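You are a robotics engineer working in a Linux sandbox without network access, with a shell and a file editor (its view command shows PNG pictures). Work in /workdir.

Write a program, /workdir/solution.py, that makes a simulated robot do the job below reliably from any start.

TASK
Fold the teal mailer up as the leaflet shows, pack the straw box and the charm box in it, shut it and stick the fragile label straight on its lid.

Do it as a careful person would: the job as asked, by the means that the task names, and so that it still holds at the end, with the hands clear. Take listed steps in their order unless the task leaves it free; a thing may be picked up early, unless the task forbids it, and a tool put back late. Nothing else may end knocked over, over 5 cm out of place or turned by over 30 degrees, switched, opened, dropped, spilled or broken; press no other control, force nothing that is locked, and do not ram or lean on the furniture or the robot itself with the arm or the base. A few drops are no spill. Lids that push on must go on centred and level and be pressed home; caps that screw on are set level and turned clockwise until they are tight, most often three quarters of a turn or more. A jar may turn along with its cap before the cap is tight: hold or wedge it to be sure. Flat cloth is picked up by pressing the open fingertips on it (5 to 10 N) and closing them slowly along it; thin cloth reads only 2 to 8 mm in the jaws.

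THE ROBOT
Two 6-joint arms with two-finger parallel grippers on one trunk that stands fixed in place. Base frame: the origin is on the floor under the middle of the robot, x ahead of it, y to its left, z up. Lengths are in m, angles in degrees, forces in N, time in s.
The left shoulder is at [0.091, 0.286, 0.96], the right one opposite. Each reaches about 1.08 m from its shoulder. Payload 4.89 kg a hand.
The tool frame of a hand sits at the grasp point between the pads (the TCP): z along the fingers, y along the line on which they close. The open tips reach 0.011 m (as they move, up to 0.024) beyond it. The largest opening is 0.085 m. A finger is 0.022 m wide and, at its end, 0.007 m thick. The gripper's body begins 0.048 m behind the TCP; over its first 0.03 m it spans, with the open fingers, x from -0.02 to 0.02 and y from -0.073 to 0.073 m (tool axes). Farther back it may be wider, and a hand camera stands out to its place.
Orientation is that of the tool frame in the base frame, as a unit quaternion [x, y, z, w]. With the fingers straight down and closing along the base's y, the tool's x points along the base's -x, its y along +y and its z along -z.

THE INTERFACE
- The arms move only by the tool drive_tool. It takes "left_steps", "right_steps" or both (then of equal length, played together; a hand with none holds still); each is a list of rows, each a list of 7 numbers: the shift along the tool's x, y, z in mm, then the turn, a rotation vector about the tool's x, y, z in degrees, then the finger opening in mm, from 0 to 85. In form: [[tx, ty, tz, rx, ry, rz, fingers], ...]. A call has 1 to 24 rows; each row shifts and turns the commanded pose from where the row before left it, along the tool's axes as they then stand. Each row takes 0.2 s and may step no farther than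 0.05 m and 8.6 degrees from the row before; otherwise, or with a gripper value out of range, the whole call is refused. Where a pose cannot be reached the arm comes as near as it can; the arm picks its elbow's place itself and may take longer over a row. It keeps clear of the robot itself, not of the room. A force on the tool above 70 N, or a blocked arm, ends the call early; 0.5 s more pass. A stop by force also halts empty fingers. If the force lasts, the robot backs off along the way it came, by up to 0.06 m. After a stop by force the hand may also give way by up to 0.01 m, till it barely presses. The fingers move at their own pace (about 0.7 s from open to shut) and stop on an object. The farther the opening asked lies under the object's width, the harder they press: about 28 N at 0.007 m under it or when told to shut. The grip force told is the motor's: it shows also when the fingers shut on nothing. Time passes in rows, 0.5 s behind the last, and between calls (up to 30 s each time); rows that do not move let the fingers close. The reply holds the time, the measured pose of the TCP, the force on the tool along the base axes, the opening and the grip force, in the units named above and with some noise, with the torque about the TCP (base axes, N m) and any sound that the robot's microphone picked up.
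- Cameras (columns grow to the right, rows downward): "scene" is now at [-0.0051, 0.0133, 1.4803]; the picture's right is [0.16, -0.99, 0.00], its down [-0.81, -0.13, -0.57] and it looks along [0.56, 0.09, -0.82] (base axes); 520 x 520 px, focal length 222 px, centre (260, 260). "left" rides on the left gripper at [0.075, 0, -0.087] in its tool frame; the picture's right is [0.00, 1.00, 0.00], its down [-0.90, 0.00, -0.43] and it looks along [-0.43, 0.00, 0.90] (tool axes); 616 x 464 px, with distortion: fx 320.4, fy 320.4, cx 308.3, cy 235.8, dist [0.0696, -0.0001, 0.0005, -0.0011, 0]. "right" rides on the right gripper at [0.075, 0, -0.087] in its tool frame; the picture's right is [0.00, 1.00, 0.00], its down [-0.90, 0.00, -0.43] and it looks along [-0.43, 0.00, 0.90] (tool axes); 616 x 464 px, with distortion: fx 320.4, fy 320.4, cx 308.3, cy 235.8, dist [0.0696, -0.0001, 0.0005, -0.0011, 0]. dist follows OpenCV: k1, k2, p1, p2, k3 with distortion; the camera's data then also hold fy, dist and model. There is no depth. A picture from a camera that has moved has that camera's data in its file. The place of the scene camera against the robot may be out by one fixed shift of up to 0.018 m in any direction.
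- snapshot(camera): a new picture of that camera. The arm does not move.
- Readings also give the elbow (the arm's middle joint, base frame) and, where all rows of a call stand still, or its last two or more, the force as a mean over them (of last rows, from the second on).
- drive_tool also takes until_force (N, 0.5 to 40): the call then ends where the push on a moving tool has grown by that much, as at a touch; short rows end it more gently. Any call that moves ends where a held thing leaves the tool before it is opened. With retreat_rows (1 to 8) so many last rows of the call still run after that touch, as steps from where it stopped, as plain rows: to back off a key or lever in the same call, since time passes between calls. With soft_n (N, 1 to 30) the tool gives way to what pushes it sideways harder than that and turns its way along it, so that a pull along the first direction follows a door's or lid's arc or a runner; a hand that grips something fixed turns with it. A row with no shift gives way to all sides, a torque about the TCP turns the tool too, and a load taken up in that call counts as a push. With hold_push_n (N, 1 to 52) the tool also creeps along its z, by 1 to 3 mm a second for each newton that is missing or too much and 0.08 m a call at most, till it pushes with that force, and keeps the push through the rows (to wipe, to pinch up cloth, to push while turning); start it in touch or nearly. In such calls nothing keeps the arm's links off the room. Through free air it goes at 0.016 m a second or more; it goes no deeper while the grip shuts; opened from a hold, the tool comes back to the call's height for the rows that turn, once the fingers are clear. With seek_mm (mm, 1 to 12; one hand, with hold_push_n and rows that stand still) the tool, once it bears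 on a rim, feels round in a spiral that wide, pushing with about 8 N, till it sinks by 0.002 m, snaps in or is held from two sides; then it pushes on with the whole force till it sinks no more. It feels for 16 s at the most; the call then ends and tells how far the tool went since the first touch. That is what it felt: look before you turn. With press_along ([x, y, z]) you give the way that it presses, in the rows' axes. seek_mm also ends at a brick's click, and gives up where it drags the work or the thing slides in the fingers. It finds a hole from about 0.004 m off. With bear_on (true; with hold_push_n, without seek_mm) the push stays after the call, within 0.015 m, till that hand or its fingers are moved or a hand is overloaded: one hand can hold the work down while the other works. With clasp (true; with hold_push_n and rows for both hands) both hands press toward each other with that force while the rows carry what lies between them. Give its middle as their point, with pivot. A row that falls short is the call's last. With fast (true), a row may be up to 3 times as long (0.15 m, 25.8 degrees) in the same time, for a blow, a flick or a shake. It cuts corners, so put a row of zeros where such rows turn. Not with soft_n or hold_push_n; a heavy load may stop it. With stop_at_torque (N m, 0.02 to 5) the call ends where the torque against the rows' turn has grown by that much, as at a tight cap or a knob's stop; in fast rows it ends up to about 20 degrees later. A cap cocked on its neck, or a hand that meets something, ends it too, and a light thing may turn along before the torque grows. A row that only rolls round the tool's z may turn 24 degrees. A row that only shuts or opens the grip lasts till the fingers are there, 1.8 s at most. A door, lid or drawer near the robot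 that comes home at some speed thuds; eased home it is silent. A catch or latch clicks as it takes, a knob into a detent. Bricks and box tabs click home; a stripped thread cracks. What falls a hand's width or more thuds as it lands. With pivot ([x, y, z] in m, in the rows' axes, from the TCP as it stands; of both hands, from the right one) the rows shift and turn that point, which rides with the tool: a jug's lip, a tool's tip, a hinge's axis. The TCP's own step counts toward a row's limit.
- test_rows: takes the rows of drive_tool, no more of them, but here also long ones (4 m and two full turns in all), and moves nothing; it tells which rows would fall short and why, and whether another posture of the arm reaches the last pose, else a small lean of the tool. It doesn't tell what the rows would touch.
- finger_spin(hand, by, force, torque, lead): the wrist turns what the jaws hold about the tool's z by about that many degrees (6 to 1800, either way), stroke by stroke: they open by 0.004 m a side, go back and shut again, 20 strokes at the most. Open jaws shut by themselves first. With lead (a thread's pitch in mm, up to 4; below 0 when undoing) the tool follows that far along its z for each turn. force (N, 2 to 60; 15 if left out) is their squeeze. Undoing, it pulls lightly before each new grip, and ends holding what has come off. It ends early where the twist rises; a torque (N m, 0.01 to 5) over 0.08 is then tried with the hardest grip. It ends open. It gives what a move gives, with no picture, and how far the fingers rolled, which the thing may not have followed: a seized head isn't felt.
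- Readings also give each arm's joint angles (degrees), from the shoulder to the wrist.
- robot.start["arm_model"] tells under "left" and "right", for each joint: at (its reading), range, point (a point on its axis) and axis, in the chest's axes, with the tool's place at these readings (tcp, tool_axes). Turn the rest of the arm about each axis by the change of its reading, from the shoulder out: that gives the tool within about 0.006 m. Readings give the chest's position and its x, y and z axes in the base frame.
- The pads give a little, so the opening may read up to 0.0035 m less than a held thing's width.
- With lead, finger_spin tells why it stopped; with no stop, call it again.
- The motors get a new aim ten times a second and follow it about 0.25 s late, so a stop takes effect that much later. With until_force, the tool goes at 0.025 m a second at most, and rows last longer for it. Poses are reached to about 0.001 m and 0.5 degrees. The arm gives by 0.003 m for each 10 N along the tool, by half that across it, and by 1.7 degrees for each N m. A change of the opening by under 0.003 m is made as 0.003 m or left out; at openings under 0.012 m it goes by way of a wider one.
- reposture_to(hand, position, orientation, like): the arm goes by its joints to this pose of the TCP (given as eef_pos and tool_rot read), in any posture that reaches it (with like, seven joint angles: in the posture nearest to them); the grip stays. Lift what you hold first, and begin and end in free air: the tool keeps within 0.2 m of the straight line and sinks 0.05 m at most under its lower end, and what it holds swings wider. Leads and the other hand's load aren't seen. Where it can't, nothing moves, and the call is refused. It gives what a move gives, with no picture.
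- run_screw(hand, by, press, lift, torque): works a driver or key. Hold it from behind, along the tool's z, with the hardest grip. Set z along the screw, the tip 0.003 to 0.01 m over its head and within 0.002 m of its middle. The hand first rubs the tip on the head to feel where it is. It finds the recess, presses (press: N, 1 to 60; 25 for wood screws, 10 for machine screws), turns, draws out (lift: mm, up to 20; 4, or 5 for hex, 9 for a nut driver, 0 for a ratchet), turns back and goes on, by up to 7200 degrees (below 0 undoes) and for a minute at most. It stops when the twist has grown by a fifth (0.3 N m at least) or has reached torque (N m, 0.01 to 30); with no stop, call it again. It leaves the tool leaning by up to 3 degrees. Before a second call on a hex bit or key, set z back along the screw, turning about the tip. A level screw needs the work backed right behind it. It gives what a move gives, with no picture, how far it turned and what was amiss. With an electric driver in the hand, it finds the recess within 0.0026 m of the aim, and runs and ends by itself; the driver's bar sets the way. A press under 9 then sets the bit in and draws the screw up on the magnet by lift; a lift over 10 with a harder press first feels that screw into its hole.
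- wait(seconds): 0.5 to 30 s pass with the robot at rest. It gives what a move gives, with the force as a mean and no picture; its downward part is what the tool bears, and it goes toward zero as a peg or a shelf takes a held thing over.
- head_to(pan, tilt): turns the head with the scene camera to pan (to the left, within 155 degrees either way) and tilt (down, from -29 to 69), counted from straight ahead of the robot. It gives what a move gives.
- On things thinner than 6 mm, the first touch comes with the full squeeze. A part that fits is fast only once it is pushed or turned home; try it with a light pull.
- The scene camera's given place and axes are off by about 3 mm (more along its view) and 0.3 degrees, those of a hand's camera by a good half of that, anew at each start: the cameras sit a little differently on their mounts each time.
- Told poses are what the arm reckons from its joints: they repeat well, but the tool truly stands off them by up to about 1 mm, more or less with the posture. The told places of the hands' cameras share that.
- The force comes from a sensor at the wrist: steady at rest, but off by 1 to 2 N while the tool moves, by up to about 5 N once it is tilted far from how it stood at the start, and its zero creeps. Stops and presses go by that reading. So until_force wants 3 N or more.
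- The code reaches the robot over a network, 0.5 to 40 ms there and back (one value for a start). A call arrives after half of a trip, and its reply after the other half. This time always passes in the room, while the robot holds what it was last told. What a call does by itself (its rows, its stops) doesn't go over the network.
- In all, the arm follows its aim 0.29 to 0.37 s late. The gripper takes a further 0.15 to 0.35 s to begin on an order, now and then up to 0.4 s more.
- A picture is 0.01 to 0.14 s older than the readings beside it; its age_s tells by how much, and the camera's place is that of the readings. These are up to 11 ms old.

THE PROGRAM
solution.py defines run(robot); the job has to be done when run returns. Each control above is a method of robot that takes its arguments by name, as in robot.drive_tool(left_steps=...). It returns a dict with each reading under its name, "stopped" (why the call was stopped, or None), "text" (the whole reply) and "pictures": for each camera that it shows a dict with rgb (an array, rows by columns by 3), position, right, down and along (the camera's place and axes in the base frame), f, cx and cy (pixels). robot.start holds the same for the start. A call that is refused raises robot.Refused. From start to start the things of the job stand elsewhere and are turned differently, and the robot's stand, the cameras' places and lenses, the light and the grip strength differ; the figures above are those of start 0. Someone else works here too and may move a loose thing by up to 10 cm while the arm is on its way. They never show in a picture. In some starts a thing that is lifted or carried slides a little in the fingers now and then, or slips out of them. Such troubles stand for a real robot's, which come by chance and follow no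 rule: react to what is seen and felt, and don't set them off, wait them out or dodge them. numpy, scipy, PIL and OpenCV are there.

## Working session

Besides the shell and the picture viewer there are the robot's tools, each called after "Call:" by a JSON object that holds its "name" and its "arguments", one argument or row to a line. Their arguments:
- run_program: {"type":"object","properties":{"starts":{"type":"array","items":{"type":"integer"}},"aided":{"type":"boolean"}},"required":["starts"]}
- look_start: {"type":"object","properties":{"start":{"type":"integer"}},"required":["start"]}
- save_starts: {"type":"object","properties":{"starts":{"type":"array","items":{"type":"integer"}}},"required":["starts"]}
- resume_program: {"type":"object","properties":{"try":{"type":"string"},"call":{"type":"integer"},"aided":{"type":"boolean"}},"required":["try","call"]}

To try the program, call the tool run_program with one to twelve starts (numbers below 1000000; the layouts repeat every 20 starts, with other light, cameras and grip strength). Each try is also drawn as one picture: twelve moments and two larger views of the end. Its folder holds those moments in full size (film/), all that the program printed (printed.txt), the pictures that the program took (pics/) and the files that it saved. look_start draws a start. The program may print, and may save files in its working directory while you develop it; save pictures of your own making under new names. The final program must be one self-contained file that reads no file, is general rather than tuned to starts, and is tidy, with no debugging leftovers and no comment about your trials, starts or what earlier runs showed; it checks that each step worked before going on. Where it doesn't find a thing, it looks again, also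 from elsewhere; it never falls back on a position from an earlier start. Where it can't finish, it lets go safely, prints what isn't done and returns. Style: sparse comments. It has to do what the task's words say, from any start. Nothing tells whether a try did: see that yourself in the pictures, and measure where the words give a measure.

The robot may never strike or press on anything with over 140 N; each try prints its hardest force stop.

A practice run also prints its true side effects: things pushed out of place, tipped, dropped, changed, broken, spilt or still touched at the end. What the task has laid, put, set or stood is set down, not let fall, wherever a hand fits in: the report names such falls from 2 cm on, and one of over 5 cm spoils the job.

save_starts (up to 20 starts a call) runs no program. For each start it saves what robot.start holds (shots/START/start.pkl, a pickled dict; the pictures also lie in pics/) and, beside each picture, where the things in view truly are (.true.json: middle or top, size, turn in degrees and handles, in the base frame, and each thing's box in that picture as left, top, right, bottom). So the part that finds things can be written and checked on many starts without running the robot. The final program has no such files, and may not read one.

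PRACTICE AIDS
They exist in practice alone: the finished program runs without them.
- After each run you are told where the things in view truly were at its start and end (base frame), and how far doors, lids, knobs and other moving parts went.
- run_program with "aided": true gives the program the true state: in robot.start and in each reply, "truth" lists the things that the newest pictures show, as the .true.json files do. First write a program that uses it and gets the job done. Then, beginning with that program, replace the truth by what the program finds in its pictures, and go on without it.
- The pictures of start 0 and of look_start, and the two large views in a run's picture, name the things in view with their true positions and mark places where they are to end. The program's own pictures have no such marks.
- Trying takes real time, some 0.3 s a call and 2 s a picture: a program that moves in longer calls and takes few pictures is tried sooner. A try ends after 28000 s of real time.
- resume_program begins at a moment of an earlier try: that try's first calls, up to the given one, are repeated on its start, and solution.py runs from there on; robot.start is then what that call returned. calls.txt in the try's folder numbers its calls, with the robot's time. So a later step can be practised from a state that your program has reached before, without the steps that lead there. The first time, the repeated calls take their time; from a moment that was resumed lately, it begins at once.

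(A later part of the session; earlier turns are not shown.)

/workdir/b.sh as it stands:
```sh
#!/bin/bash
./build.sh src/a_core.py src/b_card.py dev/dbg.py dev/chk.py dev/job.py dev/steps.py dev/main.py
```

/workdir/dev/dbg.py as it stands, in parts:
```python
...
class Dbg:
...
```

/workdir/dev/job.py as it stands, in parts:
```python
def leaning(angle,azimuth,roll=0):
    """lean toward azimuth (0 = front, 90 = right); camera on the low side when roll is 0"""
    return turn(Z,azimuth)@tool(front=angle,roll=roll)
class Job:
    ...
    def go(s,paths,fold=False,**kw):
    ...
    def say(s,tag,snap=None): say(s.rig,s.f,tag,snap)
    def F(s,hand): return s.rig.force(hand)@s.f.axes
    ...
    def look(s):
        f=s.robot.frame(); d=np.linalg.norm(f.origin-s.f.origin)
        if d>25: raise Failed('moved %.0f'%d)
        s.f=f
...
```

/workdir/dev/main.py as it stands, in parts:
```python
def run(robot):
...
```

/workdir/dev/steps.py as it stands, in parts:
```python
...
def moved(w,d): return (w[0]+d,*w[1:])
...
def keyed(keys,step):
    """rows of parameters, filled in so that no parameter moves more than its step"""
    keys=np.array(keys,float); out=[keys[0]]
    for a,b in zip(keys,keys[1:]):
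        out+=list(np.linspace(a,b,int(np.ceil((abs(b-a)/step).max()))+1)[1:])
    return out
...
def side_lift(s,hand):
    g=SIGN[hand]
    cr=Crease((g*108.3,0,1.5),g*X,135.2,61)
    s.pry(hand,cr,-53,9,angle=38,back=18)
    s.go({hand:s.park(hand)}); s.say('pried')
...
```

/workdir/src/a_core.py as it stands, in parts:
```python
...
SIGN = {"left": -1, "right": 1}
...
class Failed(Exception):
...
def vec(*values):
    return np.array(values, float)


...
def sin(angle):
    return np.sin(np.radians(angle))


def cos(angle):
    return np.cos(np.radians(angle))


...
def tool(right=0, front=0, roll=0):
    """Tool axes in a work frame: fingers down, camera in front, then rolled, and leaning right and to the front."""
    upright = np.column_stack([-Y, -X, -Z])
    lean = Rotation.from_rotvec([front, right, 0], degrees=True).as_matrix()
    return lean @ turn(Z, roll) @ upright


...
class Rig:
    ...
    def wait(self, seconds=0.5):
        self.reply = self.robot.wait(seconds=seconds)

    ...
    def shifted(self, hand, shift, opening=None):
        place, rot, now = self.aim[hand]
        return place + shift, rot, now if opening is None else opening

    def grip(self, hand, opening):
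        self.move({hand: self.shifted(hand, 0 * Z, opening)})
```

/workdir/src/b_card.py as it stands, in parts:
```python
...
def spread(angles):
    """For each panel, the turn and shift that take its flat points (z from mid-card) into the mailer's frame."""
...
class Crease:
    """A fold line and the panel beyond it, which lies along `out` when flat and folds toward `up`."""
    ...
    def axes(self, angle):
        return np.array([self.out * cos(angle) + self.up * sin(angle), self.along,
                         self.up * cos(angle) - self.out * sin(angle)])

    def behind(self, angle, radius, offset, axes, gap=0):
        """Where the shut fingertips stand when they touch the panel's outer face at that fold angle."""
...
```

```bash
cd /workdir && cat src/b_card.py dev/dbg.py dev/chk.py dev/job.py
```

```text
CARD = 3.0
FINGER = np.array([(x, y * half, -back) for back, half in [(0, 3.8), *((b, 7.5) for b in range(2, 40))]
                   for x in (-11, 11) for y in (-1, 1)])


def mirrored(outline):
    return [*outline, *((-x, y) for x, y in reversed(outline))]


def blank():
    """Panels of the flat mailer: parent, a point on the crease, the way the panel lies from it, and its outline."""
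    panels = {"floor": (None, (0, 0), Y, mirrored([(108.3, -66.5), (108.3, 66.5)])),
              "front": ("floor", (0, -66.5), -Y, mirrored([(11, -131.5), (104.8, -131.5), (104.8, -66.5)])),
              "back": ("floor", (0, 66.5), Y, mirrored([(104.8, 66.5), (104.8, 131.5)])),
              "lid": ("back", (0, 131.5), Y, mirrored([(97.3, 131.5), (97.3, 261.2)])),
              "tuck": ("lid", (0, 261.2), Y, mirrored([(93, 261.2), (93, 300), (87, 314), (73, 320)]))}
    for side in HANDS:
        g = SIGN[side]
        flaps = {"outer": ("floor", 108.3, [(108.3, -68), (173.3, -68), (173.3, 68), (108.3, 68)]),
                 "top": (side + " outer", 173.3, [(173.3, -68), (180, -68), (180, 68), (173.3, 68)]),
                 "inner": (side + " top", 180, [(180, -63), (243.5, -61), (243.5, 61), (180, 63)]),
                 "wing": ("lid", 97.3, [(97.3, 133), (154, 187), (154, 233), (97.3, 253)])}
        for wall, end in (("front", -1), ("back", 1)):
            ear = [(104.8, 69), (168, 69), (168, 113), (143, 127), (104.8, 130)]
            flaps[wall + " ear"] = (wall, 104.8, [(x, end * y) for x, y in ear])
        for name, (parent, crease, outline) in flaps.items():
            panels[side + " " + name] = (parent, (g * crease, 0), g * X, [(g * x, y) for x, y in outline])
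    return panels


PANELS = blank()


def spread(angles):
    """For each panel, the turn and shift that take its flat points (z from mid-card) into the mailer's frame."""
    placed = {None: (np.eye(3), CARD / 2 * Z)}
    for name, (parent, crease, out, _) in PANELS.items():
        rot, shift = placed[parent]
        fold, pivot = turn(np.cross(out, Z), angles.get(name, 0)), vec(*crease, 0)
        placed[name] = rot @ fold, shift + rot @ (pivot - fold @ pivot)
    return placed


class Crease:
    """A fold line and the panel beyond it, which lies along `out` when flat and folds toward `up`."""

    def __init__(self, base, out, reach, half, up=Z):
        self.base, self.out, self.up, self.reach, self.half = vec(*base), out, up, reach, half
        self.along = np.cross(up, out)
        self.along *= np.sign(self.along @ (1, 1, 9))

    def axes(self, angle):
        return np.array([self.out * cos(angle) + self.up * sin(angle), self.along,
                         self.up * cos(angle) - self.out * sin(angle)])

    def behind(self, angle, radius, offset, axes, gap=0):
        """Where the shut fingertips stand when they touch the panel's outer face at that fold angle."""
        panel = self.axes(angle)
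        points = FINGER @ axes.T @ panel.T + (radius, offset, 0)
        under = (points[:, 0] <= self.reach) & (np.abs(points[:, 1]) <= self.half)
        height = points[under, 2].max() if under.any() else 0
        return self.base + vec(radius, offset, -CARD / 2 - gap - height) @ panel



import json
np.set_printoptions(suppress=True,linewidth=200,precision=1)
class Dbg:
    def __init__(s,robot):
        s.r=robot; s.start=robot.start; s.truth={}; s.seen=[]; s.n=0; s.Refused=robot.Refused; s.note(robot.start)
    def note(s,rep):
        tr=rep.get('truth')
        if tr:
            s.seen=tr
            for t in tr: s.truth[t['name']]=t
        for l in rep.get('text','').split('\n'):
            if l and not l.startswith(('taken','clock','left_','right_','chest','head','left joints','right joints','stops so far','hardest press')) and 'changed by as much' not in l: print('   >>',s.n,l[:200])
        if rep.get('stopped') and 'changed by as much' not in rep['stopped']: print('   STOP',s.n,rep['stopped'][:150])
        return rep
    def __getattr__(s,k):
        f=getattr(s.r,k)
        def g(**kw):
            s.n+=1; rep=f(**kw)
            return s.note(rep) if k!='test_rows' else rep
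        return g
    def frame(s):
        m=s.truth['teal mailer']; c=1000*np.array(m['centre']); yaw=m['yaw']
        flat={'front wall':(0,-66.5),'back wall':(0,66.5),'left outer wall':(-108.4,0),'right outer wall':(108.4,0)}
        A=[(0,0)];B=[c[:2]]
        for t in s.seen:
            k=t['name'][12:]
            if k in flat: A.append(flat[k]);B.append(1000*np.array(t['pivot'][:2]))
        A=np.array(A,float);B=np.array(B)
        sol=least_squares(lambda q:np.r_[(A@turn(Z,q[2])[:2,:2].T+q[:2]-B).ravel(),q[2]-yaw],[c[0],c[1],yaw]).x
        return Frame([sol[0],sol[1],740],sol[2])
    def ang(s):
        m=s.truth['teal mailer']
        return '%s %g t%g '%([round(v*1000) for v in m['centre']],m['yaw'],m['tilt'])+' '.join('%s=%.0f'%(''.join(w[0] for w in t['name'].split()[2:]),t['now']) for t in sorted(s.seen,key=lambda t:t['name']) if 'now' in t and abs(t['now'])>0.7)
def say(rig,f,tag,snap=None):
    for c in (snap or '').split(): rig.picture(c)
    print('#%d'%rig.robot.n,tag,'|',' '.join('%s%s F%s w%.0f'%(h[0],np.round(f.local(rig.tip(h))).astype(int),rig.force(h)@f.axes,rig.opening(h)) for h in HANDS),'|',rig.robot.ang() if rig.robot.truth else '')
# dev-only clearance checker
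def _armpts(hand,p,R):
    g=1 if hand=='left' else -1
    M=np.diag([1,g,1.]); p=M@p; a=M@R[:,2]
    w=p-a*242; b=np.array([60,420,960.]); d=w-b; r=np.hypot(d[0],d[1])
    if r<134: return None
    t=np.arctan2(d[1],d[0])+np.arcsin(133/r)
    u=np.array([np.cos(t),np.sin(t),0]); n=np.array([-np.sin(t),np.cos(t),0])
    k=np.cross(n,a); k/=np.linalg.norm(k)
    if k@u<0 and a[2]<0: k=-k
    w2=w-k*100; w1=w2+n*127; q=w1+n*6-b; D=np.hypot(q@u,q[2])
    if D>815: return None
    al=np.arctan2(q[2],q@u)+np.arccos((425**2+D*D-392**2)/(2*425*D))
    e=b+425*(u*np.cos(al)+np.array([0,0,np.sin(al)]))-n*6
    L=lambda A,B,r,m:[(*(M@(A+(B-A)*s)),r) for s in np.linspace(0,1,m)]
    return np.array(L(e,w1,45,9)+L(w1,w2,50,4)+L(w2,w,55,4)+L(w,w+a*100,46,4))
_HC={}
def _hand(o):
    o=int(round(o/5)*5)
    if o in _HC: return _HC[o]
    P=[];N=[]
    Ls=(24,30,36,42,48,54,60,66,72,78,84,90,96,102,112,122)
    prof=[np.interp(Ls,*p) for p in (([22,30,42,47,84,90,100],[7.5,11,20,26,62,62,40]),([30,45,95,100,105],[29,47,68,66,40]),([33,43,98,104],[54,75,75,40]))]
    for k,L in enumerate(Ls):
        y=np.interp(o,[0,40,85],[p[k] for p in prof]); x=np.interp(L,[36,42,60,72,100,122],[11,14,15,20,22,30])
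        inner=0 if L>np.interp(o,[0,85],[70,57]) else o/2
        for sx in (-1,1):
            for yy in np.linspace(inner,y,int((y-inner)/9)+2):
                for sy in (-1,1): P.append((sx*(x if yy<40 else 14),sy*yy,-L)); N.append('link%d'%L)
    for L in range(122,200,9):
        for a in range(0,360,15): P.append((38*cos(a),38*sin(a),-L)); N.append('body%d'%L)
    for y in (-16,-8,0,8,16):
        for x,L in ((66,117),(76,111),(87,105),(94,116),(100,128),(90,134),(79,140),(50,135)): P.append((x,y,-L)); N.append('cam')
        for x,L in ((-35,106),(-45,106),(-55,106),(-55,117),(-55,128),(-55,139),(-55,150)): P.append((x,y,-L)); N.append('plug')
    _HC[o]=np.array(P,float),N
    return _HC[o]
NAMES={'front wall':'front','back wall':'back','lid':'lid','tuck flap':'tuck'}
for _s in HANDS: NAMES.update({_s+' outer wall':_s+' outer',_s+' wall top':_s+' top',_s+' inner wall':_s+' inner',_s+' lid wing':_s+' wing',_s+' front ear':_s+' front ear',_s+' back ear':_s+' back ear'})
def true_angles(robot): return {v:robot.truth['teal mailer '+k]['now'] for k,v in NAMES.items() if 'teal mailer '+k in robot.truth}
_GRID={}
for _n,(_p,_c,_o,_l) in PANELS.items():
    _l=np.array(_l,'f4'); lo,hi=_l.min(0),_l.max(0)
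    G=[(x,y,0) for x in np.linspace(lo[0],hi[0],int((hi[0]-lo[0])/5)+2) for y in np.linspace(lo[1],hi[1],int((hi[1]-lo[1])/5)+2) if cv2.pointPolygonTest(_l,(float(x),float(y)),True)>-0.1]
    _GRID[_n]=np.array(G)
def clearance(f,angles,steps):
    from scipy.spatial import cKDTree
    S=spread(angles); names=[n for n in PANELS for _ in _GRID[n]]
    tree=cKDTree(f.world(np.vstack([_GRID[n]@S[n][0].T+S[n][1] for n in PANELS])))
    out={}
    for h,poses in steps.items():
        best=(99,)
        for i,(p,R,o) in enumerate(poses):
            P,N=_hand(o); W=p+R[:,2]*tip_length(o)+P@R.T; d,ix=tree.query(W); k=d.argmin()
            best=min(best,(round(d[k]-1.5),N[k],names[ix[k]],i)); k=W[:,2].argmin()
            if W[k,0]>f.origin[0]-130: best=min(best,(round(W[k,2]-740),N[k],'table',i))
            A=_armpts(h,p,R)
            if A is None: best=min(best,(-99,'reach','',i)); continue
            d,ix=tree.query(A[:,:3]); d=d-A[:,3]; k=d.argmin(); best=min(best,(round(d[k]),'arm%d'%k,names[ix[k]],i))
        out[h]=best+(len(poses),)
    return out
def leaning(angle,azimuth,roll=0):
    """lean toward azimuth (0 = front, 90 = right); camera on the low side when roll is 0"""
    return turn(Z,azimuth)@tool(front=angle,roll=roll)
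class Job:
    def __init__(s,robot):
        s.rig=Rig(robot); s.robot=robot; s.f=robot.frame(); s.held={}
    def go(s,paths,fold=False,**kw):
        P={h:[s.f.pose(*w) for w in (p if isinstance(p,list) else [p])] for h,p in paths.items()}
        if s.robot.truth and not fold:
            for h,c in clearance(s.f,true_angles(s.robot),s.rig._steps(P,8,4)).items():
                if c[0]<6: print('   near',s.robot.n+1,h,c)
        ok=s.rig.move(P,**kw)
        if not ok and 'until_force' not in kw:
            s.say('!! not done','scene'); raise Failed()
        return ok
    def low(s,axes,opening): return 11*abs(axes[2,0])+(opening/2+3.8)*abs(axes[2,1])
    def hold(s,hand,xy,axes,opening=30,force=20,top=3,above=40,lean=0*Z):
        p=vec(*xy,top+s.low(axes,opening)); want=force*Z-lean
        s.go({hand:[(p+up*Z,axes,opening) for up in (above,15,5)]}); zero=s.F(hand)
        a=axes[:,2]; d=force*(0.2*-Z+0.2*a*(a@-Z))
        s.go({hand:[(q,axes,opening) for q in (p,p+d/2,p+d)]})
        d=d-(want-(s.F(hand)-zero))*(0.25,0.3,0.4)
        s.go({hand:(p+d,axes,opening)})
        s.held[hand]=(p,axes,opening)
    def release(s,hand,up=40):
        p,axes,opening=s.held.pop(hand)
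        o=min(85,opening+5) if opening else 0
        s.go({hand:[(p,axes,o),(p+5*Z,axes,o),(p+up*Z,axes,o)]})
    def say(s,tag,snap=None): say(s.rig,s.f,tag,snap)
    def F(s,hand): return s.rig.force(hand)@s.f.axes
    def T(s,hand): return s.f.local(s.rig.tip(hand))
    def look(s):
        f=s.robot.frame(); d=np.linalg.norm(f.origin-s.f.origin)
        if d>25: raise Failed('moved %.0f'%d)
        s.f=f
    def park(s,hand,az=None): return ((SIGN[hand]*250,-40,170),leaning(0,SIGN[hand]*(45 if az is None else az)),0)
    def slide(s,goal):
        f=s.f; V=tool(); d=1 if f.yaw<-90 else -1
        c={h:vec(SIGN[h]*177.5,SIGN[h]*d*81,-1) for h in HANDS}; out={h:vec(SIGN[h]*8,SIGN[h]*d*8,0) for h in HANDS}
        s.go({h:(c[h]+out[h]+120*Z,V,0) for h in HANDS})
        s.go({h:[(c[h]+out[h]+12*Z,V,0),(c[h]+out[h]+4*Z,V,0),(c[h]+out[h],V,0)] for h in HANDS}); s.say('down')
        s.go({h:(c[h],V,0) for h in HANDS},step=5)
        n=8; fs=[Frame(f.origin+(goal.origin-f.origin)*k/n,f.yaw+(goal.yaw-f.yaw)*k/n) for k in range(1,n+1)]
        s.rig.move({h:[g.pose(c[h],V,0) for g in fs] for h in HANDS},step=15); s.f=goal; s.say('slid')
        s.go({h:[(c[h]+out[h]/2,V,0),(c[h]+out[h]/2+100*Z,V,0)] for h in HANDS})
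        s.look(); print('err',s.f.origin-goal.origin,s.f.yaw-goal.yaw)
    def pry(s,hand,cr,offset,push,angle=55,back=30,approach=True):
        """friction-lift the free edge"""
        az=np.degrees(np.arctan2(cr.out[0],-cr.out[1])); V=leaning(0,az)
        dz=0
        def at(a,over):
            p=cr.base+cr.along*offset+(cr.reach-over)*cr.axes(a)[0]+cr.out*11
            return (p+(dz-1.5)*Z,V,0)
        p=at(0,-7)[0]
        s.go({hand:[(q,V,0) for q in (p+40*Z,p+12*Z,p+4*Z)]}); zero=s.F(hand)
        s.go({hand:[(p+1*Z,V,0),(p-1*Z,V,0)]}); dz=np.clip(((s.F(hand)-zero)[2]-1)/2.5-1,-2.5,2)
        over=push/4
        s.go({hand:[at(0,o) for o in (-3,0,over/2,over)]},True); got=(s.F(hand)-zero)@cr.out
        over+=(push-got)/4
        s.go({hand:at(0,over)}); s.say('loaded dz %.1f got %.1f over %.1f'%(dz,got,over))
        s.go({hand:[at(a,over) for a in np.r_[np.linspace(0,10,5)[1:],np.linspace(10,angle,9)[1:]]]},True); s.rig.wait(3); s.say('pry %d'%angle)
        if np.linalg.norm(s.F(hand)-zero)<3: raise Failed('pry slipped')
        s.go({hand:[*(at(a,over) for a in np.linspace(angle,back,4)[1:]),at(back,-4),at(back-3,-14)]},True); s.say('let go')
        return az
```

```bash
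cd /workdir && cat dev/steps.py dev/main.py; cat v.sh last.sh; ls tools dev src; cat tools/off.py
```

```text
def path(cr,angles,radii,leans,azs,offsets):
    def at(a,gap=0):
        r,l,az,o=(np.interp(a,angles,np.broadcast_to(v,len(angles))) for v in (radii,leans,azs,offsets))
        T=leaning(l,az)
        return (cr.behind(a,r,o,T,gap),T,0)
    return at
def arc(at,a0,a1,step=10): return [at(a) for a in np.linspace(a0,a1,int(np.ceil(abs(a1-a0)/step))+1)[1:]]
def moved(w,d): return (w[0]+d,*w[1:])
def now(s,name):
    t=s.robot.truth.get('teal mailer '+name); return t['now']
def wedge(cr,offset,angles,depths,leans,over=1.5):
    """finger leaning to the front with its face on the free edge"""
    def at(a,gap=0):
        d,l,o=(np.interp(a,angles,np.broadcast_to(v,len(angles))) for v in (depths,leans,offset))
        T=leaning(l,0); r=cr.reach-d*sin(min(a+l,90))+11*cos(a+l)
        return (cr.behind(a,r,o,T)+cr.axes(a)[0]*(gap-over*(a<40)),T,0)
    return at
def back_pre(s,hand):
    g=SIGN[hand]; other=OTHER[hand]
    cr=Crease((0,66.5,1.5),-Y,198,104)
    H=leaning(30,-g*90)
    at=wedge(cr,g*30,[0,60],15,[30,15])
    s.go({other:((0,100,120),H,35),hand:moved(at(0,15),100*Z)})
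    s.hold(other,(g*25,98),H,35,25,lean=-4*Y)
    s.go({hand:[moved(at(0,15),25*Z),at(0,15)]},step=25); s.go({hand:[at(0,5),at(0)]}); s.say('wedge')
    s.go({hand:arc(at,0,20,3)},True); s.say('20')
    s.go({hand:arc(at,20,62,7)},True); s.say('62'); s.rig.wait(4)
    s.go({hand:[*arc(at,62,22,10),at(18,25)]})
    s.go({hand:((g*60,-170,150),tool(),0)}); s.release(other,160); s.say('free')
def back_wall(s,hand):
    g=SIGN[hand]; other=OTHER[hand]
    cr=Crease((0,66.5,1.5),Y,253,93)
    H=leaning(44,-g*25)
    s.go({other:((-g*75,-46,160),H,20),hand:((g*180,200,160),leaning(30,g*70),0)})
    s.hold(other,(-g*75,-46),H,20,above=70); s.say('hold')
    at=path(cr,[17,50,100],[226,220,212],45,[g*62,g*90,g*90],[g*82,g*78,g*75])
    w=at(16,3)
    s.go({hand:[moved(w,g*70*X+70*Z),moved(w,g*45*X),w]},step=25); s.say('under')
    s.go({hand:arc(at,16,132,7)},True); s.rig.wait(5); s.say('fold')
    s.go({hand:[*arc(at,132,66),moved(at(62),g*160*X),s.park(hand)]},True); s.release(other,130); s.say('free')
def front_wall(s,hand):
    g=SIGN[hand]; other=OTHER[hand]
    cr=Crease((0,-66.5,1.5),-Y,65.5,104)
    H=leaning(30,-g*90)
    at=wedge(cr,[g*28,g*28,g*40,g*62,g*62],[0,60,80,115,160],[15,15,16,18,14],[28,20,20,25,25])
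    s.go({other:((0,0,130),H,0),hand:moved(at(0,15),140*Z)})
    s.hold(other,(g*10,28),H,0,28,lean=-5*Y)
    s.go({hand:[moved(at(0,15),25*Z),at(0,15)]},step=25); s.go({hand:[at(0,5),at(0)]}); s.say('wedge')
    s.go({hand:arc(at,0,30,5)},True); s.say('30')
    s.go({hand:arc(at,30,130)},True); s.say('fold'); s.go({hand:arc(at,130,163,4)},True); s.say('fold'); s.rig.wait(6); s.say('dwelt')
    s.go({hand:[*arc(at,163,85,20),moved(at(80),-15*Y),moved(at(80),-15*Y+100*Z)]}); s.say('free',hand+' scene')
    s.release(other,130)
def back_over(s,hand):
    g=SIGN[hand]; other=OTHER[hand]
    cr=Crease((0,66.5,1.5),Y,253,93)
    H=leaning(0,-g*90); V=leaning(0,g*180)
    def at(a,r,gap=0): return (cr.behind(a,r,0,V,gap),V,0)
    s.go({other:((-g*205,-10,150),H,70),hand:((g*60,-20,300),leaning(0,g*90),0)})
    s.hold(other,(-g*205,0),H,70,28)
    w=at(58,238,3)
    s.go({hand:[((0,60,300),V,0),((0,w[0][1],300),V,0),w]}); s.say('behind')
    s.go({hand:[at(a,r) for a,r in zip(np.linspace(58,130,12),np.linspace(238,225,12))]},True); s.say('130')
    s.go({hand:[at(130,r) for r in np.linspace(232,52,12)[1:]]}); s.say('slid','scene')
    s.go({hand:[at(a,52) for a in np.linspace(130,163,9)[1:]]}); s.say('peak'); s.rig.wait(6); s.say('dwelt','scene')
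    s.go({hand:[*(at(a,52) for a in (150,140,130)),at(128,140),at(125,232),*(at(a,232) for a in np.linspace(125,80,6)[1:]),at(78,232,10),at(78,300,10)]}); s.say('free')
    s.release(other,130)
def keyed(keys,step):
    """rows of parameters, filled in so that no parameter moves more than its step"""
    keys=np.array(keys,float); out=[keys[0]]
    for a,b in zip(keys,keys[1:]):
        out+=list(np.linspace(a,b,int(np.ceil((abs(b-a)/step).max()))+1)[1:])
    return out
def pinch_front(s,hand):
    g=SIGN[hand]; T=turn(X,2)@leaning(25,g*90); p=vec(g*45,-67.7,38)
    s.go({hand:[(p+110*Z,T,40),(p+45*Z,T,40),(p+10*Z,T,40),(p,T,40)]}); zero=s.F(hand)
    s.go({hand:(p,T,0)},True); s.rig.grip(hand,0); s.say('pinched')
    s.go({hand:[(p-2*Z,T,0),(p-4*Z,T,0)]},True); s.say('pressed')
    s.held[hand]=(p,T,0)
def unpinch(s,hand):
    p,T,_=s.held.pop(hand)
    s.go({hand:(p,T,0)},True); s.rig.grip(hand,30); s.go({hand:[(p+20*Z,T,30),(p+110*Z,T,30),s.park(hand)]})
def ear(s,hand,end):
    g=SIGN[hand]
    cr=Crease(vec(g*104.8,end*66.5,1.5),g*X,63,70,-end*Y)
    def at(a,r,h,l,f,gap=0):
        T=tool(right=g*l,front=f); return (cr.behind(a,r,h,T,gap),T,0)
    if end<0: keys=[(-42,46,30,0,10),(0,46,30,0,10),(90,46,32,0,0),(163,50,30,0,0)]
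    else: keys=[(-42,52,16,35,0),(0,52,15,35,0),(30,52,16,30,10),(90,48,26,15,15),(125,50,24,5,18),(168,52,14,0,20)]
    W=[at(*k) for k in keyed(keys,(10,9,9,7,7))]
    w=at(*keys[0],gap=6)
    if end<0: s.go({hand:[moved(w,110*Z),moved(w,15*Z),w]})
    else: s.go({hand:[((g*235,0,120),w[1],0),moved(w,g*65*X+70*Z),moved(w,g*20*X+20*Z),w]})
    s.say('beside')
    s.go({hand:W[:7]},True); s.say('ear 20')
    s.go({hand:W[7:]},True); s.rig.wait(5); s.say('ear peak')
    s.go({hand:[*W[-2:-7:-2],moved(W[-6],50*Z),moved(W[-6],100*Z-end*20*Y)]},True); s.say('ear free',hand)
def side_lift(s,hand):
    g=SIGN[hand]
    cr=Crease((g*108.3,0,1.5),g*X,135.2,61)
    s.pry(hand,cr,-53,9,angle=38,back=18)
    s.go({hand:s.park(hand)}); s.say('pried')
def side_roll(s,hand):
    g=SIGN[hand]; y=-5
    cr=Crease((g*108.3,0,1.5),g*X,135.2,61)
    def up(a,r,gap=0):
        T=tool(right=g*45); return (cr.behind(a,r,y,T,gap),T,0)
    def over(t):
        l=min(45,(180-t)/2); T=tool(right=g*l)
        base,r=(108.3,50) if t<=90 else (101.6,43.3)
        u,n=vec(-sin(t),cos(t)),vec(cos(t),sin(t))
        P=vec(base,66.5)+r*u+1.5*n
        across,back=vec(cos(l),-sin(l)),vec(sin(l),cos(l))
        o=max(9.7,(109.8-P[0])/cos(l)) if t>=90 else 73
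        P=P-min(0,*(c@n for c in (-3.8*across,-7.5*across+2*back)))*n
        c=P+o/2*across
        return (vec(g*c[0],y,c[1]),T,o)
    w=up(12,122,2)
    s.go({hand:[moved(w,g*45*X+80*Z),moved(w,g*35*X+5*Z),w]}); s.say('under')
    s.go({hand:[up(a,r) for a,r in keyed([(12,122),(45,120),(90,115)],(6,9))]},True); s.say('outer up')
    s.go({hand:over(0)},True,step=6); s.say('opened')
    s.go({hand:[over(t) for t in np.linspace(0,90,13)[1:]]},True); s.say('top 90',hand)
    s.go({hand:[over(t) for t in np.linspace(90,150,13)[1:]]},True); s.say('top 150',hand)
    s.go({hand:[over(t) for t in np.linspace(150,180,9)[1:]]},True); s.say('top 180')
    s.rig.grip(hand,0); s.rig.wait(2); s.say('squeezed',hand)
    s.rig.grip(hand,35); s.say('let go')
    s.go({hand:(over(180)[0]+100*Z,tool(),35)}); s.say('done',hand+' scene')
def run(robot):
    robot=Dbg(robot); j=Job(robot)
    j.go({'left':[((-120,100,320),leaning(0,-120),0),((-220,0,300),leaning(0,-90),0),j.park('left')],'right':[j.park('right')]*3})
    pinch_front(j,'left'); j.look()
    ear(j,'right',-1); ear(j,'right',1); j.go({'right':j.park('right')})
    unpinch(j,'left'); j.look(); pinch_front(j,'right'); j.look()
    ear(j,'left',-1); ear(j,'left',1); j.go({'left':j.park('left')}); j.look(); j.say('ears','scene')
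    side_lift(j,'left'); j.look()
    side_roll(j,'left')
#!/bin/bash
# v.sh [n] : montage of last n pictures of last run
d=$(ls -d runs/* | sort -V | tail -1); n=${1:-4}
CROP=${CROP:-150,150,370,316} python3 tools/mont.py view/a.png ${2:-2} ${3:-0.9} $(ls $d/pics/*.png | sort -V | tail -$n)
#!/bin/bash
cd /workdir; d=$(ls -d runs/* | sort -V | tail -1); echo $d; cat $d/printed.txt
dev:
chk.py
dbg.py
e1.py
e2.py
e3.py
e4.py
job.py
lib0.py
lib1.py
main.py
main020.py
steps.py
steps020.py
t1.py
t2.py
t3.py
t4.py

src:
a_core.py
b_card.py

tools:
arm.py
geo.py
mont.py
off.py
ortho.py
reach.py
sum.py
for _f in ('src/a_core.py','src/b_card.py','dev/chk.py'): exec(open('/workdir/'+_f).read())
from scipy.spatial import cKDTree
np.set_printoptions(suppress=True,precision=1,linewidth=200)
def leaning(angle,azimuth,roll=0): return turn(Z,azimuth)@tool(front=angle,roll=roll)
def cloud(angles,skip=()):
    S=spread(angles); ns=[n for n in PANELS if n not in skip]
    return cKDTree(np.vstack([_GRID[n]@S[n][0].T+S[n][1] for n in ns])),[n for n in ns for _ in _GRID[n]]
def handpts(tip,T,o=0): P,N=_hand(o); return tip+P@T.T,N
def boxdist(W,lo,hi): return np.linalg.norm(np.maximum(np.maximum(vec(*lo)-W,W-vec(*hi)),0),axis=1)
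```

```bash
cd /workdir && ./last.sh | cut -c1-260 | tail -50; ls runs/027_start10/pics | tail; cat shots/10/pics/000_scene.true.json | head -c 3500
```

```text
runs/027_start10
#4 pinched | l[-46 -68  37] F[-1.4  0.8  1. ] w3 r[250 -40 170] F[ 0.3  0.6 -0.3] w0 | [516, 27, 742] -92 t0 bw=90 fw=88 lbe=-26 lfe=-30 l=1 rfe=-30
#5 pressed | l[-46 -67  37] F[-1.7 -0.6  8.1] w3 r[250 -40 170] F[-0.1  0.6 -0.6] w0 | [516, 27, 742] -92 t0 bw=90 fw=88 lbe=-26 lfe=-30 l=1 rfe=-30
#6 beside | l[-46 -68  37] F[-0.3 -1.1  9.8] w3 r[ 126 -112   30] F[-0.   0.3  1.4] w0 | [516, 27, 742] -92 t0 bw=90 fw=88 lfe=-30 l=1 rfe=-30
#7 ear 20 | l[-46 -67  37] F[-3.7 -1.2 12.3] w3 r[153 -71  31] F[-0.6 -0.8  0.9] w0 | [517, 28, 742] -92 t0 bw=90 fw=88 lfe=-30 l=1 rbe=-25 rfe=10
#9 ear peak | l[-46 -68  37] F[-1.5 -1.   9.8] w3 r[ 62 -37  31] F[ 0.2  1.2 -0.3] w0 | [516, 27, 742] -92 t0 bw=90 fw=88 lfe=-30 l=1 rbe=-25 rfe=160
#11 ear free | l[-46 -68  37] F[-2.5 -0.3  8.9] w3 r[ 95   1 132] F[ 0.2  0.4 -0.6] w0 | [516, 27, 742] -92 t0 bw=90 fw=88 lfe=-30 l=1 rbe=-25 rfe=93 tf=1
   near 12 right (4, 'plug', 'tuck', 0, 52)
#12 beside | l[-46 -67  37] F[2.5 0.7 7.3] w3 r[122 125  18] F[-0.2  2.9  2.4] w0 | [517, 28, 742] -92 t0 bw=89 fw=88 lfe=-30 l=1 rbe=-25
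#13 ear 20 | l[-46 -67  37] F[-1.2 -0.9  7.9] w3 r[159  72  17] F[-0.9  3.5  2.8] w0 | [517, 27, 742] -92 t0 bw=89 fw=88 lfe=-30 rbe=9 rfe=93
#15 ear peak | l[-46 -67  36] F[-2.3  0.8  6.7] w3 r[57 44 16] F[-0.8 -0.   2.3] w0 | [518, 28, 742] -92 t0 bw=81 fw=88 lfe=-30 l=-1 rbe=164 rfe=93 rlw=8 rwt=1
#17 ear free | l[-46 -67  37] F[-1.6  0.   7.3] w3 r[ 87  -2 125] F[-0.4  0.7  1.8] w0 | [517, 28, 742] -92 t0 bw=81 fw=88 lfe=-30 l=-1 rbe=96 rfe=93 rlw=8 tf=1
#24 pinched | l[-251  -41  170] F[0.9 0.8 0.6] w0 r[ 46 -67  37] F[-1.3  2.5  2.1] w3 | [517, 27, 742] -92 t0 bw=81 fw=88 lfe=-30 l=-1 rbe=96 rfe=93 riw=1 rlw=8 rwt=1
#25 pressed | l[-251  -41  170] F[1.  0.8 0.7] w0 r[ 46 -67  37] F[0.4 2.  7.3] w3 | [517, 27, 742] -92 t0 bw=81 fw=88 lfe=-30 l=-1 rbe=96 rfe=93 riw=1 rlw=8 rwt=1
#26 beside | l[-126 -112   31] F[0.5 0.1 0.4] w0 r[ 46 -68  37] F[0.5 1.4 8.4] w3 | [518, 27, 742] -92 t0 bw=80 fw=88 lfe=-30 rbe=96 rfe=93 riw=1 rwt=1
#27 ear 20 | l[-154  -71   31] F[ 0.3 -0.5  1. ] w0 r[ 46 -67  37] F[-2.   1.8 10.4] w3 | [518, 26, 742] -93 t0 bw=80 fw=88 lbe=-25 lfe=10 rbe=96 rfe=93 rwt=1
#29 ear peak | l[-63 -38  31] F[0.5 0.9 0.7] w0 r[ 46 -68  36] F[0.8 0.8 9. ] w3 | [517, 27, 742] -92 t0 bw=79 fw=88 lbe=-25 lfe=159 rbe=96 rfe=93 rwt=1
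#31 ear free | l[-96   2 132] F[0.2 0.4 0.8] w0 r[ 46 -68  36] F[0.2 1.8 7.8] w3 | [517, 27, 742] -92 t0 bw=79 fw=88 lbe=-25 lfe=93 l=-1 rbe=96 rfe=93 rwt=1 tf=1
#32 beside | l[-123  125   17] F[0.1 0.7 0. ] w0 r[ 46 -68  36] F[-1.   2.3  5.9] w3 | [517, 27, 742] -92 t0 bw=79 fw=88 lbe=-25 rbe=96 rfe=93 rwt=1
#33 ear 20 | l[-159   71   17] F[-0.6  1.7 -0.1] w0 r[ 46 -68  36] F[-1.4  1.1 10.6] w3 | [517, 27, 742] -92 t0 fw=88 lbe=10 lfe=93 llw=1 rbe=96 rfe=93 rwt=1
#35 ear peak | l[-57  44  15] F[-0.5 -0.6  0.5] w0 r[ 46 -68  36] F[-0.   2.7  8.4] w3 | [517, 26, 742] -93 t0 bw=82 fw=88 lbe=165 lfe=93 llw=1 l=-1 rbe=96 rfe=93
#37 ear free | l[-87  -2 125] F[0.6 0.1 0.7] w0 r[ 46 -68  35] F[-2.   1.9  8. ] w3 | [517, 26, 742] -92 t0 bw=81 fw=88 lbe=96 lfe=93 llw=1 l=-1 rbe=95 rfe=93 rwt=1
#39 ears | l[-251  -40  170] F[ 0.3 -0.5  0.8] w0 r[ 45 -67  35] F[-2.3  1.6  8.4] w3 | [517, 26, 742] -93 t0 bw=80 fw=88 lbe=96 lfe=93 l=-1 rbe=95 rfe=93 riw=1 rlw=8 rwt=1
#43 loaded dz -0.9 got 3.5 over 3.6 | l[-253  -52   -1] F[-5.7 -0.2  1.4] w0 r[ 46 -67  35] F[2.8 2.2 4.6] w3 | [518, 25, 742] -93 t0 bw=80 fw=88 lfe=93 rbe=95 rfe=93 riw=1 rwt=1
#45 pry 38 | l[-224  -52   79] F[0.3 0.8 0.3] w0 r[ 45 -67  35] F[-1.3  2.   4.2] w3 | [517, 26, 742] -93 t0 bw=80 fw=88 lbe=96 lfe=93 rbe=95 rfe=93 rwt=1
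Traceback (most recent call last):
  File "solution.py", line 505, in run
    side_lift(j,'left'); j.look()
    ~~~~~~~~~^^^^^^^^^^
  File "solution.py", line 471, in side_lift
    s.pry(hand,cr,-53,9,angle=38,back=18)
    ~~~~~^^^^^^^^^^^^^^^^^^^^^^^^^^^^^^^^
  File "solution.py", line 369, in pry
    if np.linalg.norm(s.F(hand)-zero)<3: raise Failed('pry slipped')
                                         ^^^^^^^^^^^^^^^^^^^^^^^^^^^
<run_path>.Failed: pry slipped
088_right.json
088_right.png
095_right.json
095_right.png
112_left.json
112_left.png
120_left.json
120_left.png
122_scene.json
122_scene.png
{"time_s": 0.0, "things": [{"name": "teal mailer", "centre": [0.615, 0.034, 0.741], "size": [0.216, 0.133, 0.003], "yaw": -86.0, "tilt": 0, "foot_top_z": [0.74, 0.743], "box": [241, 232, 297, 259]}, {"name": "straw box", "centre": [0.575, 0.396, 0.749], "size": [0.15, 0.045, 0.018], "yaw": -69.0, "tilt": 0, "foot_top_z": [0.74, 0.758], "box": [159, 235, 199, 253]}, {"name": "teal mailer inside", "top": [0.619, 0.034, 0.743], "size": [0.172, 0.106], "yaw": -86.0}, {"name": "charm box", "centre": [0.681, 0.387, 0.75], "size": [0.07, 0.05, 0.02], "yaw": -96.0, "tilt": 0, "foot_top_z": [0.74, 0.76], "box": [178, 219, 199, 232]}, {"name": "fragile label", "centre": [0.612, -0.296, 0.815], "size": [0.09, 0.09, 0.0], "yaw": -103.0, "tilt": 0, "foot_top_z": [0.814, 0.816], "box": [344, 229, 371, 252]}, {"name": "teal mailer right front ear", "centre": [0.528, -0.108, 0.741], "handles": [[0.534, -0.132, 0.741]], "moves": "turns", "axis": [-1.0, -0.08, 0.0], "pivot": [0.524, -0.078, 0.741], "now": -0.0, "shut_open": [90.0, 0.0], "box": [296, 259, 313, 272]}, {"name": "teal mailer right wall top", "centre": [0.629, -0.142, 0.741], "moves": "turns", "axis": [-1.0, -0.08, 0.0], "pivot":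 [0.628, -0.139, 0.741], "now": 0.0, "shut_open": [90.0, 0.0], "box": [310, 234, 315, 259]}, {"name": "teal mailer right outer wall", "centre": [0.626, -0.107, 0.741], "moves": "turns", "axis": [-1.0, -0.08, 0.0], "pivot": [0.623, -0.074, 0.741], "now": 0.0, "shut_open": [90.0, 0.0], "box": [295, 233, 314, 259]}, {"name": "teal mailer right inner wall", "centre": [0.631, -0.178, 0.741], "handles": [[0.633, -0.202, 0.741]], "moves": "turns", "axis": [-1.0, -0.08, 0.0], "pivot": [0.629, -0.146, 0.741], "now": 0.0, "shut_open": [90.0, 0.0], "box": [312, 234, 332, 259]}, {"name": "label feeder", "centre": [0.649, -0.305, 0.777], "size": [0.12, 0.118, 0.075], "yaw": -103.0, "tilt": 0, "foot_top_z": [0.74, 0.815], "box": [336, 220, 376, 258]}, {"name": "teal mailer front wall", "centre": [0.517, 0.026, 0.741], "moves": "turns", "axis": [-0.08, 1.0, 0.0], "pivot": [0.549, 0.029, 0.741], "now": 0.0, "shut_open": [90.0, 0.0], "box": [241, 257, 297, 273]}, {"name": "teal mailer right back ear", "centre": [0.723, -0.093, 0.741], "handles": [[0.721, -0.118, 0.741]], "moves": "turns", "axis": [-1.0, -0.08, 0.0], "pivot": [0.723, -0.063, 0.741], "now": 0.0, "shut_open": [90.0, 0.0], "box": [293, 223, 309, 233]}, {"name": "teal mailer left front ear", "centre": [0.507, 0.161, 0.741], "handles": [[0.509, 0.186, 0.741]], "moves": "turns", "axis": [1.0, 0.08, 0.0], "pivot": [0.508, 0.131, 0.741], "now": -0.0, "shut_open": [90.0, 0.0], "box": [225, 257, 242, 271]}, {"name": "teal mailer left inner wall", "centre": [0.599, 0.246, 0.741], "handles": [[0.597, 0.27, 0.741]], "moves": "turns", "axis": [1.0, 0.08, 0.0], "pivot": [0.601, 0.214, 0.741], "now": 0.0, "shut_open": [90.0, 0.0], "box": [207, 232, 227, 256]}, {"name": "teal mailer left wall top", "centre": [0.602, 0.21, 0.741], "moves":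 "turns", "axis": [1.0, 0.08, 0.0], "pivot": [0.602, 0.207, 0.741], "now": 0.0, "shut_open": [90.0, 0.0], "box": [223, 232, 228, 256]}, {"name": "teal mailer left outer wall", "centre": [0.604, 0.175, 0.741], "moves": "turns", "axis": [1.0, 0.08, 0.0], "pivot": [0.607, 0.142, 0.741], "now": 0.0, "shut_open": [90.0, 0.0], "box": [224, 231, 244, 258]}]}
```

View /workdir/runs/027_start10/film.png

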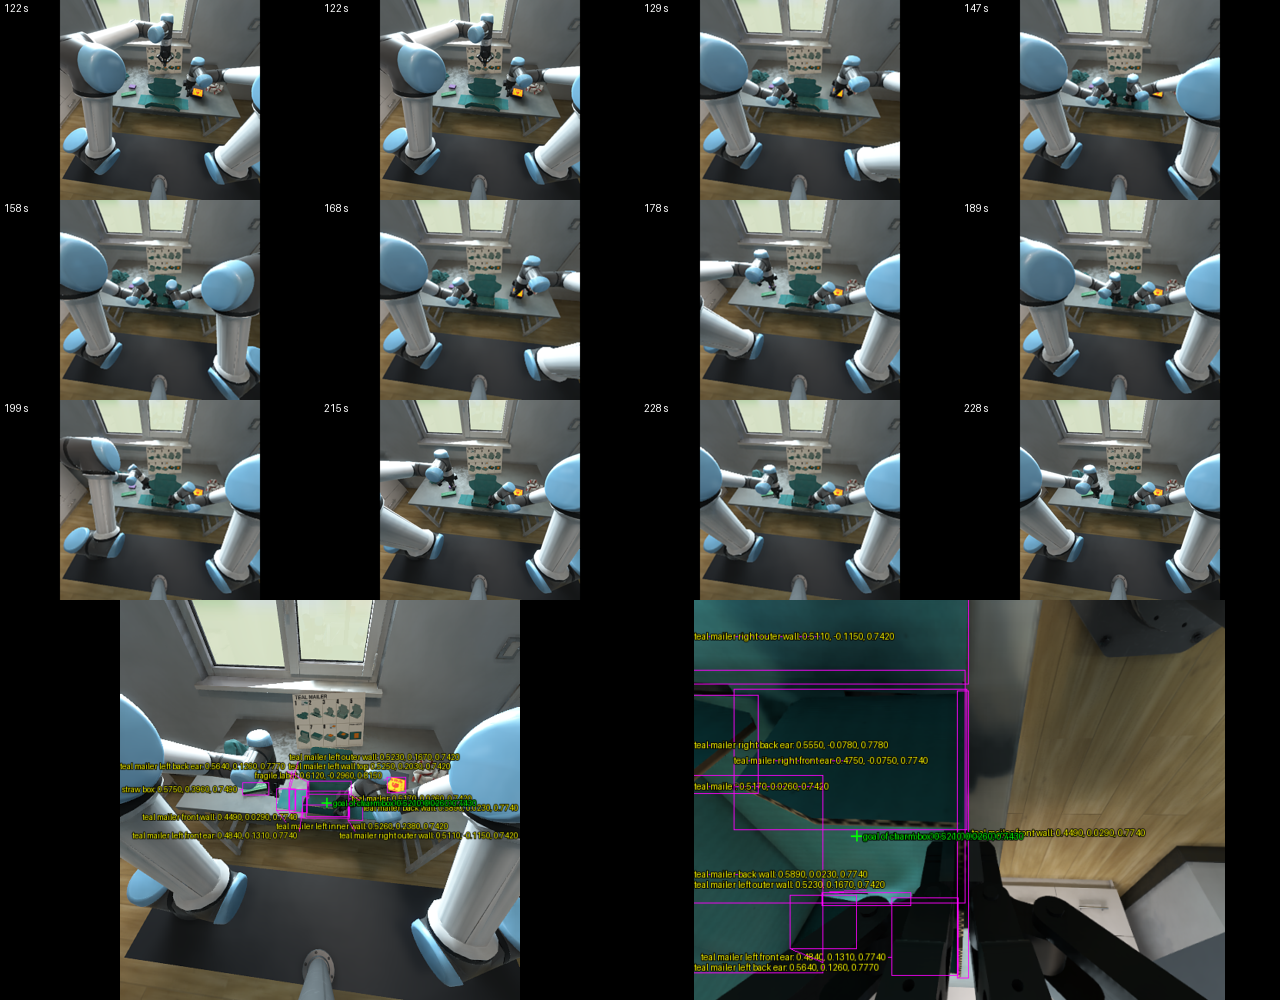

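```bash
cd /workdir && python3 - <<'E'
import re
p='dev/steps.py'; s=open(p).read()
i=s.index('def side_lift')
s=s[:i]+'''def side_lift(s,hand,push=11,angle=55,back=30):
    g=SIGN[hand]; V=leaning(0,g*90); y=-53
    cr=Crease((g*177,0,1.5),g*X,66.5,61); dz=0
    def at(a,over): return (cr.base+y*Y+(cr.reach-over)*cr.axes(a)[0]+cr.out*11+(dz-1.5)*Z,V,0)
    p=at(0,-7)[0]
    s.go({hand:[(q,V,0) for q in (p+60*Z,p+20*Z,p+4*Z)]}); zero=s.F(hand)
    s.go({hand:[(p+1*Z,V,0),(p-1*Z,V,0)]}); dz=np.clip(((s.F(hand)-zero)[2]-1)/2.5-1,-2.5,2)
    over=4
    s.go({hand:[at(0,o) for o in (-3,0,over/2,over)]},True)
    for k in range(4):
        got=(s.F(hand)-zero)@cr.out; s.say('got %.1f over %.1f'%(got,over))
        if got>push-1: break
        over+=min(4,(push-got)/1.8); s.go({hand:at(0,over)},True)
    s.go({hand:[at(a,over) for a in np.linspace(0,16,7)[1:]]},True); s.say('pry 16')
    s.go({hand:[at(a,over) for a in np.linspace(16,angle,8)[1:]]},True); s.rig.wait(3); s.say('pry %d'%angle,'scene')
    if np.linalg.norm(s.F(hand)-zero)<3: raise Failed('pry slipped')
    s.go({hand:[*(at(a,over) for a in np.linspace(angle,back,4)[1:]),at(back,-4),at(back-3,-14)]},True); s.say('let go')
    s.go({hand:[moved(at(back,-14),60*Z)]}); s.say('pried')
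def inner_crease(g,outer,top):
    rot,shift=spread({'right outer':outer,'right top':top})['right top']; m=vec(g,1,1)
    return Crease(m*(rot@vec(180,0,0)+shift),m*rot[:,0],63.5,61,m*rot[:,2])
def side_roll(s,hand):
    g=SIGN[hand]; y=-5
    def up(a,t,r,gap=0):
        T=tool(right=g*45); return (inner_crease(g,a,t/2).behind(t/2,r,y,T,gap),T,0)
    def over(t):
        l=min(45,(180-t)/2); T=tool(right=g*l)
        base,r=(108.3,50) if t<=90 else (101.6,43.3)
        u,n=vec(-sin(t),cos(t)),vec(cos(t),sin(t))
        P=vec(base,66.5)+r*u+1.5*n
        across,back=vec(cos(l),-sin(l)),vec(sin(l),cos(l))
        o=max(9.7,(109.8-P[0])/cos(l)) if t>=90 else 73
        P=P-min(0,*(c@n for c in (-3.8*across,-7.5*across+2*back)))*n
        c=P+o/2*across
        return (vec(g*c[0],y,c[1]),T,o)
    w=up(0,24,52,2)
    s.go({hand:[moved(w,g*45*X+80*Z),moved(w,g*35*X+5*Z),w]}); s.say('under')
    s.go({hand:[up(*k) for k in keyed([(0,24,52),(8,36,48),(45,40,46)],(6,6,9))]},True); s.say('outer 45')
    s.go({hand:[up(*k) for k in keyed([(45,40,46),(90,40,44)],(6,6,9))]},True); s.say('outer up','scene')
    s.go({hand:over(40)},True,step=6); s.say('opened')
    s.go({hand:[over(t) for t in np.linspace(40,90,8)[1:]]},True); s.say('top 90',hand)
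    s.go({hand:[over(t) for t in np.linspace(90,120,7)[1:]]},True); s.say('top 120')
    s.go({hand:[over(t) for t in np.linspace(120,150,7)[1:]]},True); s.say('top 150',hand)
    s.go({hand:[over(t) for t in np.linspace(150,180,9)[1:]]},True); s.say('top 180')
    s.rig.grip(hand,0); s.rig.wait(2); s.say('squeezed',hand)
    s.rig.grip(hand,35); s.say('let go')
    s.go({hand:(over(180)[0]+100*Z,tool(),35)}); s.say('done',hand+' scene')
'''
open(p,'w').write(s)
open('dev/main.py','w').write('''def run(robot):
    robot=Dbg(robot); j=Job(robot)
    j.rig.aim['right']=j.rig.shifted('right',-3.5*Z,0); j.rig.aim['left']=j.rig.shifted('left',0*Z,0)
    j.rig.aim['right']=j.rig.shifted('right',3.5*Z,0)
    j.say('start')
    side_lift(j,'left'); j.look()
    side_roll(j,'left')
''')
E
./b.sh; tail -12 runs/027_start10/calls.txt | cut -c1-200
```

```text
88 205.5 s drive_tool
89 211.1 s wait
90 213.1 s drive_tool
91 213.1 s snapshot
92 215.3 s drive_tool
93 215.3 s snapshot
94 217.7 s drive_tool
95 218.7 s drive_tool
96 220.2 s drive_tool
97 221.0 s drive_tool
98 224.1 s drive_tool
99 227.6 s wait
```

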